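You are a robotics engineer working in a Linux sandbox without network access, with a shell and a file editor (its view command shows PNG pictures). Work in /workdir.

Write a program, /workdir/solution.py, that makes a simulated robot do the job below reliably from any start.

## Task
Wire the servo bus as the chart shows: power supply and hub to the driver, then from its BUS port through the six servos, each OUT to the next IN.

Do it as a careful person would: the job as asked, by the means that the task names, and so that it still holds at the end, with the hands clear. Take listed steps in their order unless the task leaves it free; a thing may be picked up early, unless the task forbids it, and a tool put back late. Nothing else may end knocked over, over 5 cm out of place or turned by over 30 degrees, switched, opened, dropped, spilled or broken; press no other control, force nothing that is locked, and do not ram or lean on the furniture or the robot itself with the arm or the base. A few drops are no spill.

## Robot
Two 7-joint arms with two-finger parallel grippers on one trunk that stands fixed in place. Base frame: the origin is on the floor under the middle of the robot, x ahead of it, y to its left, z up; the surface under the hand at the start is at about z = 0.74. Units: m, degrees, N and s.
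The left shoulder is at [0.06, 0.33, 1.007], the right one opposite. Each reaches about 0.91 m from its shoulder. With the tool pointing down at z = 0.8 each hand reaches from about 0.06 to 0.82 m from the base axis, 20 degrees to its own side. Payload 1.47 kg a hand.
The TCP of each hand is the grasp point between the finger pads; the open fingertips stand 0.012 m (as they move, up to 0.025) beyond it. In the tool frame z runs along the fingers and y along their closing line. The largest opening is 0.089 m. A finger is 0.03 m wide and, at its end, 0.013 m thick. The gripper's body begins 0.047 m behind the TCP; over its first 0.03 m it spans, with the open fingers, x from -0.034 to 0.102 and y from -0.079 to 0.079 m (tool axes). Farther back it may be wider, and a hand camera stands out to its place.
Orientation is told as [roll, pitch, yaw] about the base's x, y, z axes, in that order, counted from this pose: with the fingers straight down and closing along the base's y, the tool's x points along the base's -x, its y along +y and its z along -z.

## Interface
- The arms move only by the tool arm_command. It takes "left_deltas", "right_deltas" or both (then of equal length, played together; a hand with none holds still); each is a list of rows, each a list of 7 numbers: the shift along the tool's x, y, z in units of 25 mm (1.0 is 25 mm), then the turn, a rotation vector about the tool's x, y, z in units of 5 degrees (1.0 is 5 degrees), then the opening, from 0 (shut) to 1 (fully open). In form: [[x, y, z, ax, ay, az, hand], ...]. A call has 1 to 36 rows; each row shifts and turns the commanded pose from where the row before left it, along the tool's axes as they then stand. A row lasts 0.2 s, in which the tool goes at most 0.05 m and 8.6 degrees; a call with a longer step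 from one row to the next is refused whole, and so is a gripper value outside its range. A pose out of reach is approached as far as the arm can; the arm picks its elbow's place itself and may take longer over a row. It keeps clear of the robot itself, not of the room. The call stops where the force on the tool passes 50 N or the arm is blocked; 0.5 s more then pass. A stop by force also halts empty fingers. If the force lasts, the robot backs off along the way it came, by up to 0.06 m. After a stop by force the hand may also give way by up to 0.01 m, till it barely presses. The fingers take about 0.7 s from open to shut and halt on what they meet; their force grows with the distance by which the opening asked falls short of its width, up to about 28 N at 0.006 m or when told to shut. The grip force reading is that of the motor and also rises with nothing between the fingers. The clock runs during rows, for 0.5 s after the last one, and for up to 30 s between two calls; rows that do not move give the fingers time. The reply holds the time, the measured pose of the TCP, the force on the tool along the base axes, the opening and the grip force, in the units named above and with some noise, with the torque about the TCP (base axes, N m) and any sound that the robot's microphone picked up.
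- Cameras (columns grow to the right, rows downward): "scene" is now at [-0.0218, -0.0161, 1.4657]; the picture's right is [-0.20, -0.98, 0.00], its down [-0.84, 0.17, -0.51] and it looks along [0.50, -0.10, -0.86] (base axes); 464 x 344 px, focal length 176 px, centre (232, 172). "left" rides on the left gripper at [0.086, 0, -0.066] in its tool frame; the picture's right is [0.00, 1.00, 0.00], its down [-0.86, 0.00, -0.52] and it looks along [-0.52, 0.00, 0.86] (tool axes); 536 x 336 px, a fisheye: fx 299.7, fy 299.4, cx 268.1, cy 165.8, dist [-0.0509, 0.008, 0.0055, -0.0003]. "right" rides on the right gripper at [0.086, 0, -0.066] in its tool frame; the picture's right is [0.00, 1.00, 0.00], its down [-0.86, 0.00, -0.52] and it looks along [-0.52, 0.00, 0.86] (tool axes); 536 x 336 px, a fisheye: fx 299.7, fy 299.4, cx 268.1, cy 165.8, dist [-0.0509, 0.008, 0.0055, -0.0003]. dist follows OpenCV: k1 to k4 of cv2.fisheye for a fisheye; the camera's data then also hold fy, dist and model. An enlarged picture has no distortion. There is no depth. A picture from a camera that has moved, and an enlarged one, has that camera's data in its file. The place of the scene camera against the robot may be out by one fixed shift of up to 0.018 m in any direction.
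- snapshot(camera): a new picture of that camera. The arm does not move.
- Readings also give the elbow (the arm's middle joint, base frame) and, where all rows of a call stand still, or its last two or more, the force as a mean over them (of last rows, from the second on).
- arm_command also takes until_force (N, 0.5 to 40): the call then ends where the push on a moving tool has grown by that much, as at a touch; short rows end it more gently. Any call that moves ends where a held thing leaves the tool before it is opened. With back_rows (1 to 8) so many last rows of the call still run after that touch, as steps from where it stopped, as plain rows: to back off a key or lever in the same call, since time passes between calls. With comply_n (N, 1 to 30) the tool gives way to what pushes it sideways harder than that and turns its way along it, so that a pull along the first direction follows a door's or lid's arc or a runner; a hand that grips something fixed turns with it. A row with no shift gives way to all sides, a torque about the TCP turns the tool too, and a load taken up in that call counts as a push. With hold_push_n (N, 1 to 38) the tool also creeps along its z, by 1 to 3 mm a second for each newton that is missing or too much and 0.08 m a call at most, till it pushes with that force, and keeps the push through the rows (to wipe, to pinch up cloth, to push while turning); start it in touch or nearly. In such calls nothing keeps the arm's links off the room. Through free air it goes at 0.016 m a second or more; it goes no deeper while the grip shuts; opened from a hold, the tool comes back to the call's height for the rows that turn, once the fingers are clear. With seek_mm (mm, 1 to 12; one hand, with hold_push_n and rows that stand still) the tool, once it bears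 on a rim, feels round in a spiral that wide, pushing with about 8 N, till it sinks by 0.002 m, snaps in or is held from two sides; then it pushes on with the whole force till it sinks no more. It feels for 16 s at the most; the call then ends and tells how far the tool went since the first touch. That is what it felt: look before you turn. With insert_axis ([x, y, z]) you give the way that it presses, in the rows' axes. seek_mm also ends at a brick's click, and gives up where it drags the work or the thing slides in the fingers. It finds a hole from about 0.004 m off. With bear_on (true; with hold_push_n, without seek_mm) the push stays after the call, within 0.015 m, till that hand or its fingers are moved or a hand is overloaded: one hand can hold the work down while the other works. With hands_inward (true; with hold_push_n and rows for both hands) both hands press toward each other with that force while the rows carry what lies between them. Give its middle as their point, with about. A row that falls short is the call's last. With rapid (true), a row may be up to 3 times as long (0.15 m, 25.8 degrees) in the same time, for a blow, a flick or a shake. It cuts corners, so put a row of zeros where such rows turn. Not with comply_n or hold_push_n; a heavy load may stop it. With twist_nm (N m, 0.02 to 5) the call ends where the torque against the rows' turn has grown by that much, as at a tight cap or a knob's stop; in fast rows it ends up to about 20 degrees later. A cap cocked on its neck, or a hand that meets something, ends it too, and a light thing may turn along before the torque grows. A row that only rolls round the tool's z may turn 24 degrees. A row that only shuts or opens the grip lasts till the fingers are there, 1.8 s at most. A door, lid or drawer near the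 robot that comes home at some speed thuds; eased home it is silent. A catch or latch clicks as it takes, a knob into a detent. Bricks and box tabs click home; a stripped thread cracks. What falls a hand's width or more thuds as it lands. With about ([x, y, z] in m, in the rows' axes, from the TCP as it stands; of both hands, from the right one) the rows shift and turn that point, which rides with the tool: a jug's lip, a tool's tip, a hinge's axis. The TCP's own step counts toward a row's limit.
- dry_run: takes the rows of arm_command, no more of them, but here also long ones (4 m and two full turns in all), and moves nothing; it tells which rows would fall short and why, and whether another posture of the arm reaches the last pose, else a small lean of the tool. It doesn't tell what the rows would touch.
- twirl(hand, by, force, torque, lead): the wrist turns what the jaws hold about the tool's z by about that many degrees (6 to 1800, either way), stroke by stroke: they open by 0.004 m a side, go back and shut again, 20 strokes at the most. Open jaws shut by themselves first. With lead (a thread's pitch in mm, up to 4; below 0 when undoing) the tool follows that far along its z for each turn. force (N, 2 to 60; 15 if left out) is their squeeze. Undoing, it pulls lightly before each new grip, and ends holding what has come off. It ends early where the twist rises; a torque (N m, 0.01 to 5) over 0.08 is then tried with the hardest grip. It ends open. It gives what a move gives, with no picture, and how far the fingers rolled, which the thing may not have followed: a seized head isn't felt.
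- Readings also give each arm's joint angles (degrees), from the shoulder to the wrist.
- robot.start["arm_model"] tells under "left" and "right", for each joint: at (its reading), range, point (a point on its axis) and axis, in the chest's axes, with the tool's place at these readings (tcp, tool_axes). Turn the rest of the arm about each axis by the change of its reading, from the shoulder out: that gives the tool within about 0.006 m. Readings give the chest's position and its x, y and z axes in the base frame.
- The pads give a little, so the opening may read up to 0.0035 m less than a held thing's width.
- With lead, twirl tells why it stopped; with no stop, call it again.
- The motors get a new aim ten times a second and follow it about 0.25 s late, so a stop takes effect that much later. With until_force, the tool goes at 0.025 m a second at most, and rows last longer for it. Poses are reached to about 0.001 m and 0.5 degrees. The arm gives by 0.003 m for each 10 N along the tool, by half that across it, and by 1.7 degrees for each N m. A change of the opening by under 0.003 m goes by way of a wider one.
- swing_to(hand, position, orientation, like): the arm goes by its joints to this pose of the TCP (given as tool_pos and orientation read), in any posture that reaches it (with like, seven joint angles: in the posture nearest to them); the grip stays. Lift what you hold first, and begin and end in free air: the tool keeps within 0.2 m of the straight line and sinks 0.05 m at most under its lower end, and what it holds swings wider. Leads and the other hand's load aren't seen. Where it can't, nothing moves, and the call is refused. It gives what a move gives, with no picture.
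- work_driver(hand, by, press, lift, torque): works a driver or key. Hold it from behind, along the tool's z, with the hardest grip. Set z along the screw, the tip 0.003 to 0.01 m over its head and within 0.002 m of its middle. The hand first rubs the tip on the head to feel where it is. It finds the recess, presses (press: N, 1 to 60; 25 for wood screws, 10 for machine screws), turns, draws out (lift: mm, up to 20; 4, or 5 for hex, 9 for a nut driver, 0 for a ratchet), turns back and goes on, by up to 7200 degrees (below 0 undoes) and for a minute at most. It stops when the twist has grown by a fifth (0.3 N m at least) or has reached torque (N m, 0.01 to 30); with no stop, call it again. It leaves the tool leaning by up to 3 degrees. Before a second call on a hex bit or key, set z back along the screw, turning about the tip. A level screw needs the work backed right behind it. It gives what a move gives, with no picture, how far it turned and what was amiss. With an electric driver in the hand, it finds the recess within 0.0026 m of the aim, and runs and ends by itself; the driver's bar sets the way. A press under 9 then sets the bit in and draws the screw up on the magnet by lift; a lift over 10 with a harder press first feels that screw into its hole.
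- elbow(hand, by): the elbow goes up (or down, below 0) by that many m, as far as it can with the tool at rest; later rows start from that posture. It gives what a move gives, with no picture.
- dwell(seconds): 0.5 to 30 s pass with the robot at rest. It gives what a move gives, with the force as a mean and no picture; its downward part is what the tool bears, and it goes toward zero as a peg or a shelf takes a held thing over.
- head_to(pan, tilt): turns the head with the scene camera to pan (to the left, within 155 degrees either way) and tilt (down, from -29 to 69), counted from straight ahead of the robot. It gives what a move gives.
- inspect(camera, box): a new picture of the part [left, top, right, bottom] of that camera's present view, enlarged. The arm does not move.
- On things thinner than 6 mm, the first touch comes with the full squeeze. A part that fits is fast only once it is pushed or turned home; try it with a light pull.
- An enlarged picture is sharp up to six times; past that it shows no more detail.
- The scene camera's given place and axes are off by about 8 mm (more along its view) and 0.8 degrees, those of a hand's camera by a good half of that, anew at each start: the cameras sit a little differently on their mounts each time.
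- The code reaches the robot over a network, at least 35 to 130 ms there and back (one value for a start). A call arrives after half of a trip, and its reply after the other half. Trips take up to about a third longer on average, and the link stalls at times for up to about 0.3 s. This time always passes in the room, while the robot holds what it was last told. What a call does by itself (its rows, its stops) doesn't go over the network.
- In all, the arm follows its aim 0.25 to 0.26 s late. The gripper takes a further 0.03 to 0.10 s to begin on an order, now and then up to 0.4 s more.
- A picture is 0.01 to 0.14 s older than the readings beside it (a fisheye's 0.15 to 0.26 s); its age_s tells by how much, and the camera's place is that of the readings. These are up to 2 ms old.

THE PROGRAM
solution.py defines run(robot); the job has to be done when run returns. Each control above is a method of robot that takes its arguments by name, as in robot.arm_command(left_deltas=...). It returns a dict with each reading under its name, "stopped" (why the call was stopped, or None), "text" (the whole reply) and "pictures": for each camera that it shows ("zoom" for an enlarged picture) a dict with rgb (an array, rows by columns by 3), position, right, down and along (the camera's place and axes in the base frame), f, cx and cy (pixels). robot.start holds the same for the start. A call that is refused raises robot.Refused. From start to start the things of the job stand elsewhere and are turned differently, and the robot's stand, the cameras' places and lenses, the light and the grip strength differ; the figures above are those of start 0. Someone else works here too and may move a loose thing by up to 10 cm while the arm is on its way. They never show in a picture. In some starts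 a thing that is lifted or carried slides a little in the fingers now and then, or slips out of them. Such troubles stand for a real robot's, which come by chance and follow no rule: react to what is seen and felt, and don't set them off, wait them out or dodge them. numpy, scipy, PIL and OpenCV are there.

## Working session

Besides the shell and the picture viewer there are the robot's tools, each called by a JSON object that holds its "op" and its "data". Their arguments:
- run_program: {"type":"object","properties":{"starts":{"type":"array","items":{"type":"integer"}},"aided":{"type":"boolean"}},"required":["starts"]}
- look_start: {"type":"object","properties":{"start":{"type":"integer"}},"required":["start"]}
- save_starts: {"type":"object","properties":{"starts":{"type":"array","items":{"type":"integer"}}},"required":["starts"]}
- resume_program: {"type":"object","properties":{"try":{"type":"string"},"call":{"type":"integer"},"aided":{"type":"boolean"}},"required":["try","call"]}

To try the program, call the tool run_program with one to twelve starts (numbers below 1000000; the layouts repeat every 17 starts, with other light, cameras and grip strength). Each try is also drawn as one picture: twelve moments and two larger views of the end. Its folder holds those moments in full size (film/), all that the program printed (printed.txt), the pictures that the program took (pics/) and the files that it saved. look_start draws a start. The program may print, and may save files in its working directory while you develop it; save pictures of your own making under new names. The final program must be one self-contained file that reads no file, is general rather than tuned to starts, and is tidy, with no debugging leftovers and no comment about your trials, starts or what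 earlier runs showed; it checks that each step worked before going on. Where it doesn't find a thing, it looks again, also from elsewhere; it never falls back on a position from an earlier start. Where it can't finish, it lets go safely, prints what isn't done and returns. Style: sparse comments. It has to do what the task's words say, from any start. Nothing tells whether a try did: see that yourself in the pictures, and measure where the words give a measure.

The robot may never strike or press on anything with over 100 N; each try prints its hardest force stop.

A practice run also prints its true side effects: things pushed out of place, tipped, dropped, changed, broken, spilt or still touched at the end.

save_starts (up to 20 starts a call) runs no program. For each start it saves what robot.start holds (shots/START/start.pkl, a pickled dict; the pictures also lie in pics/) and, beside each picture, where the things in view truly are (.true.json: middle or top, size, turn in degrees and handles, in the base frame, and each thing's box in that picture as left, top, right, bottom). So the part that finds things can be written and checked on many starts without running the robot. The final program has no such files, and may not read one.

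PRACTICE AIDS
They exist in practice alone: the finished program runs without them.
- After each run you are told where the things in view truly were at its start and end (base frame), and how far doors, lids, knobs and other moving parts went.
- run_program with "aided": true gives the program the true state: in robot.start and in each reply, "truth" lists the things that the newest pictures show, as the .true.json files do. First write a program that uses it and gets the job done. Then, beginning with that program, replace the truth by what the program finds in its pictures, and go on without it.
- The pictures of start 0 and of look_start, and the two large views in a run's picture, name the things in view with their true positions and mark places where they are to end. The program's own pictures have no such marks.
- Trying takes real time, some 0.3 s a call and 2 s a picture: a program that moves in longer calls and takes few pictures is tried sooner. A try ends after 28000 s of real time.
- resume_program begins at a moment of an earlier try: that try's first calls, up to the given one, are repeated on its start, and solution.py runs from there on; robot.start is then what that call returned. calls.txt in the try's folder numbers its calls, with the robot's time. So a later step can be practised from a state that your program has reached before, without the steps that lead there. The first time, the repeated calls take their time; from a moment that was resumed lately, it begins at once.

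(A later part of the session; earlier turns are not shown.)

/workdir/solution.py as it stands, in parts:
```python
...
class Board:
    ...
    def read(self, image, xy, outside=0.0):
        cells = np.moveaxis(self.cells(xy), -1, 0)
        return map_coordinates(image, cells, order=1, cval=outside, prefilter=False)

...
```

View /workdir/tmp/m.jpg

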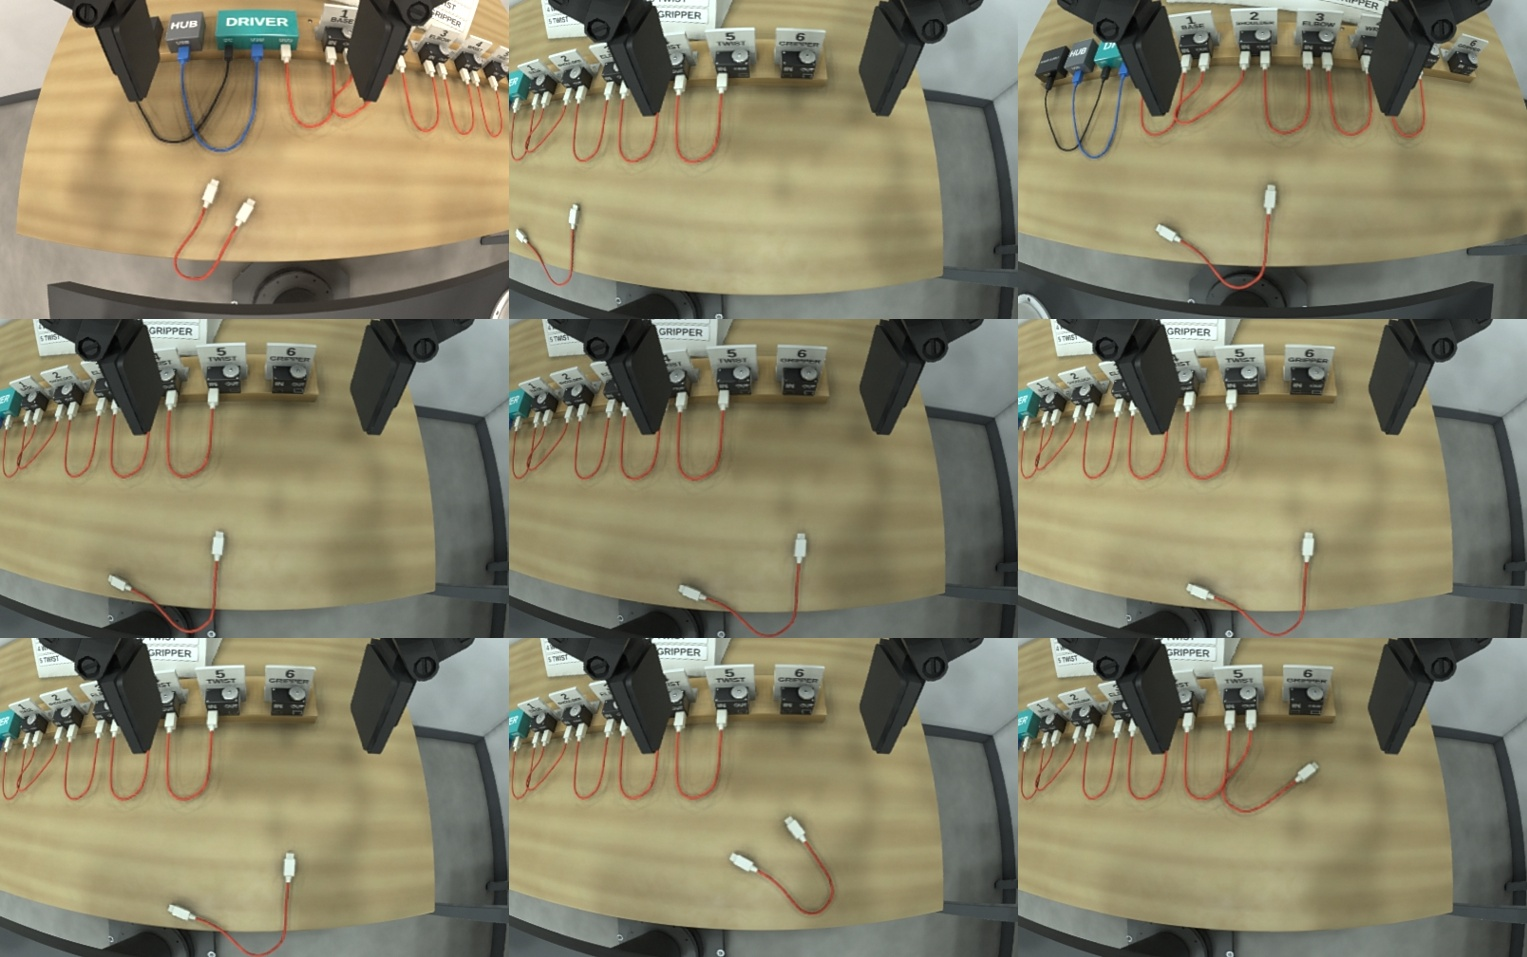

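View /workdir/tmp/m1.jpg

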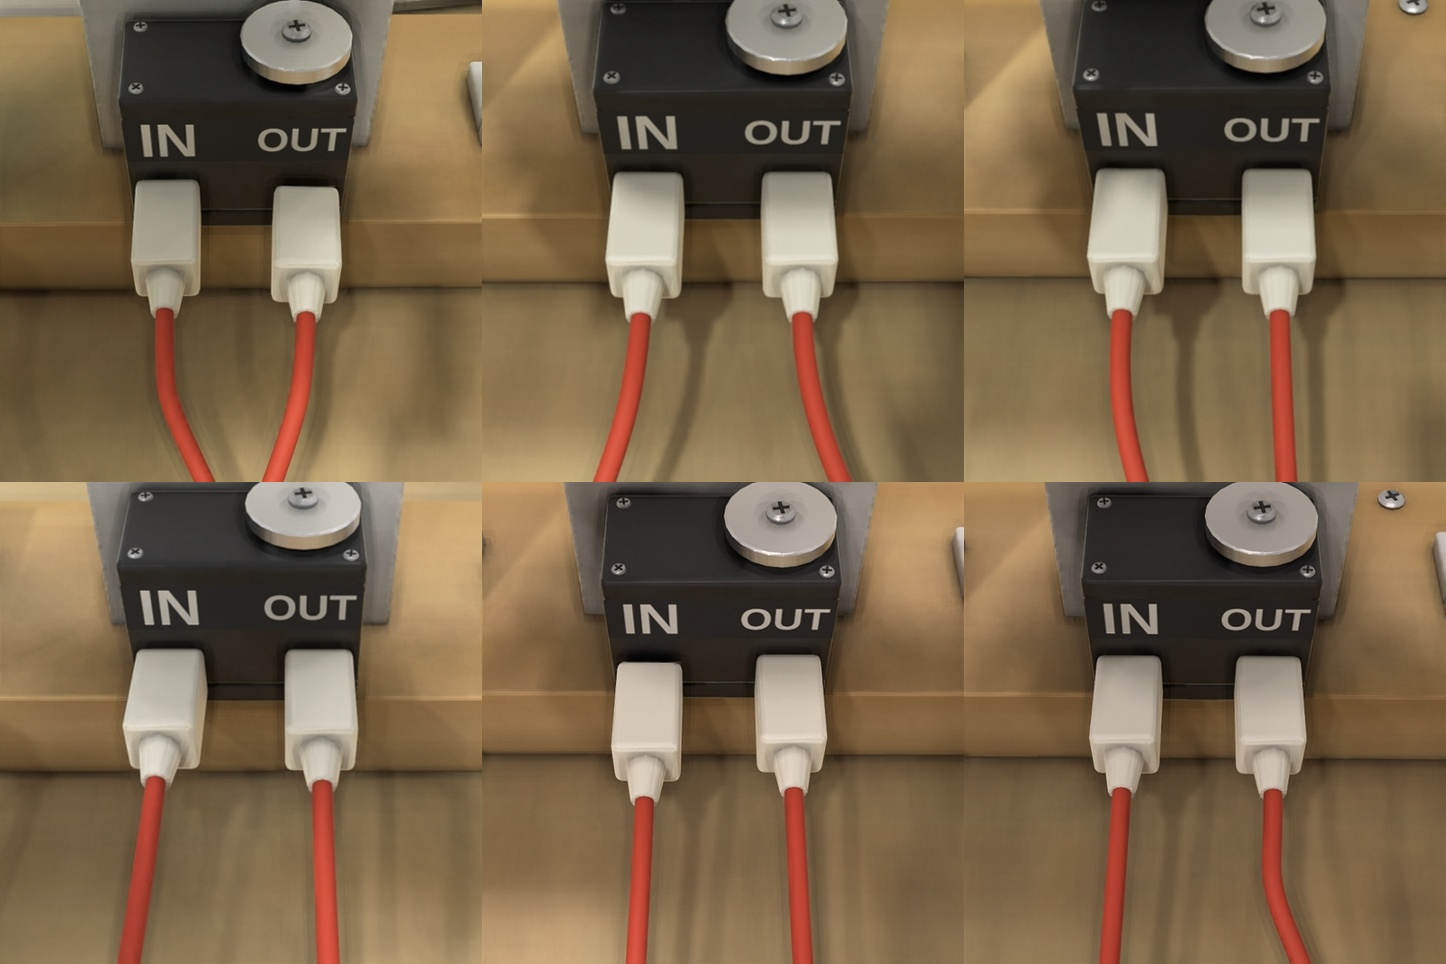

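```bash
cd /workdir; for r in runs/036_*; do cmp solution.py $r/solution.py; done; cmp solution.py tmp/final_036.py && echo "identical to the tried build"; python3 -c "import ast;ast.parse(open('solution.py').read());print('parses')"; grep -nE "open\(|pickle|imwrite|truth|note\(" solution.py
```

```text
identical to the tried build
parses
```

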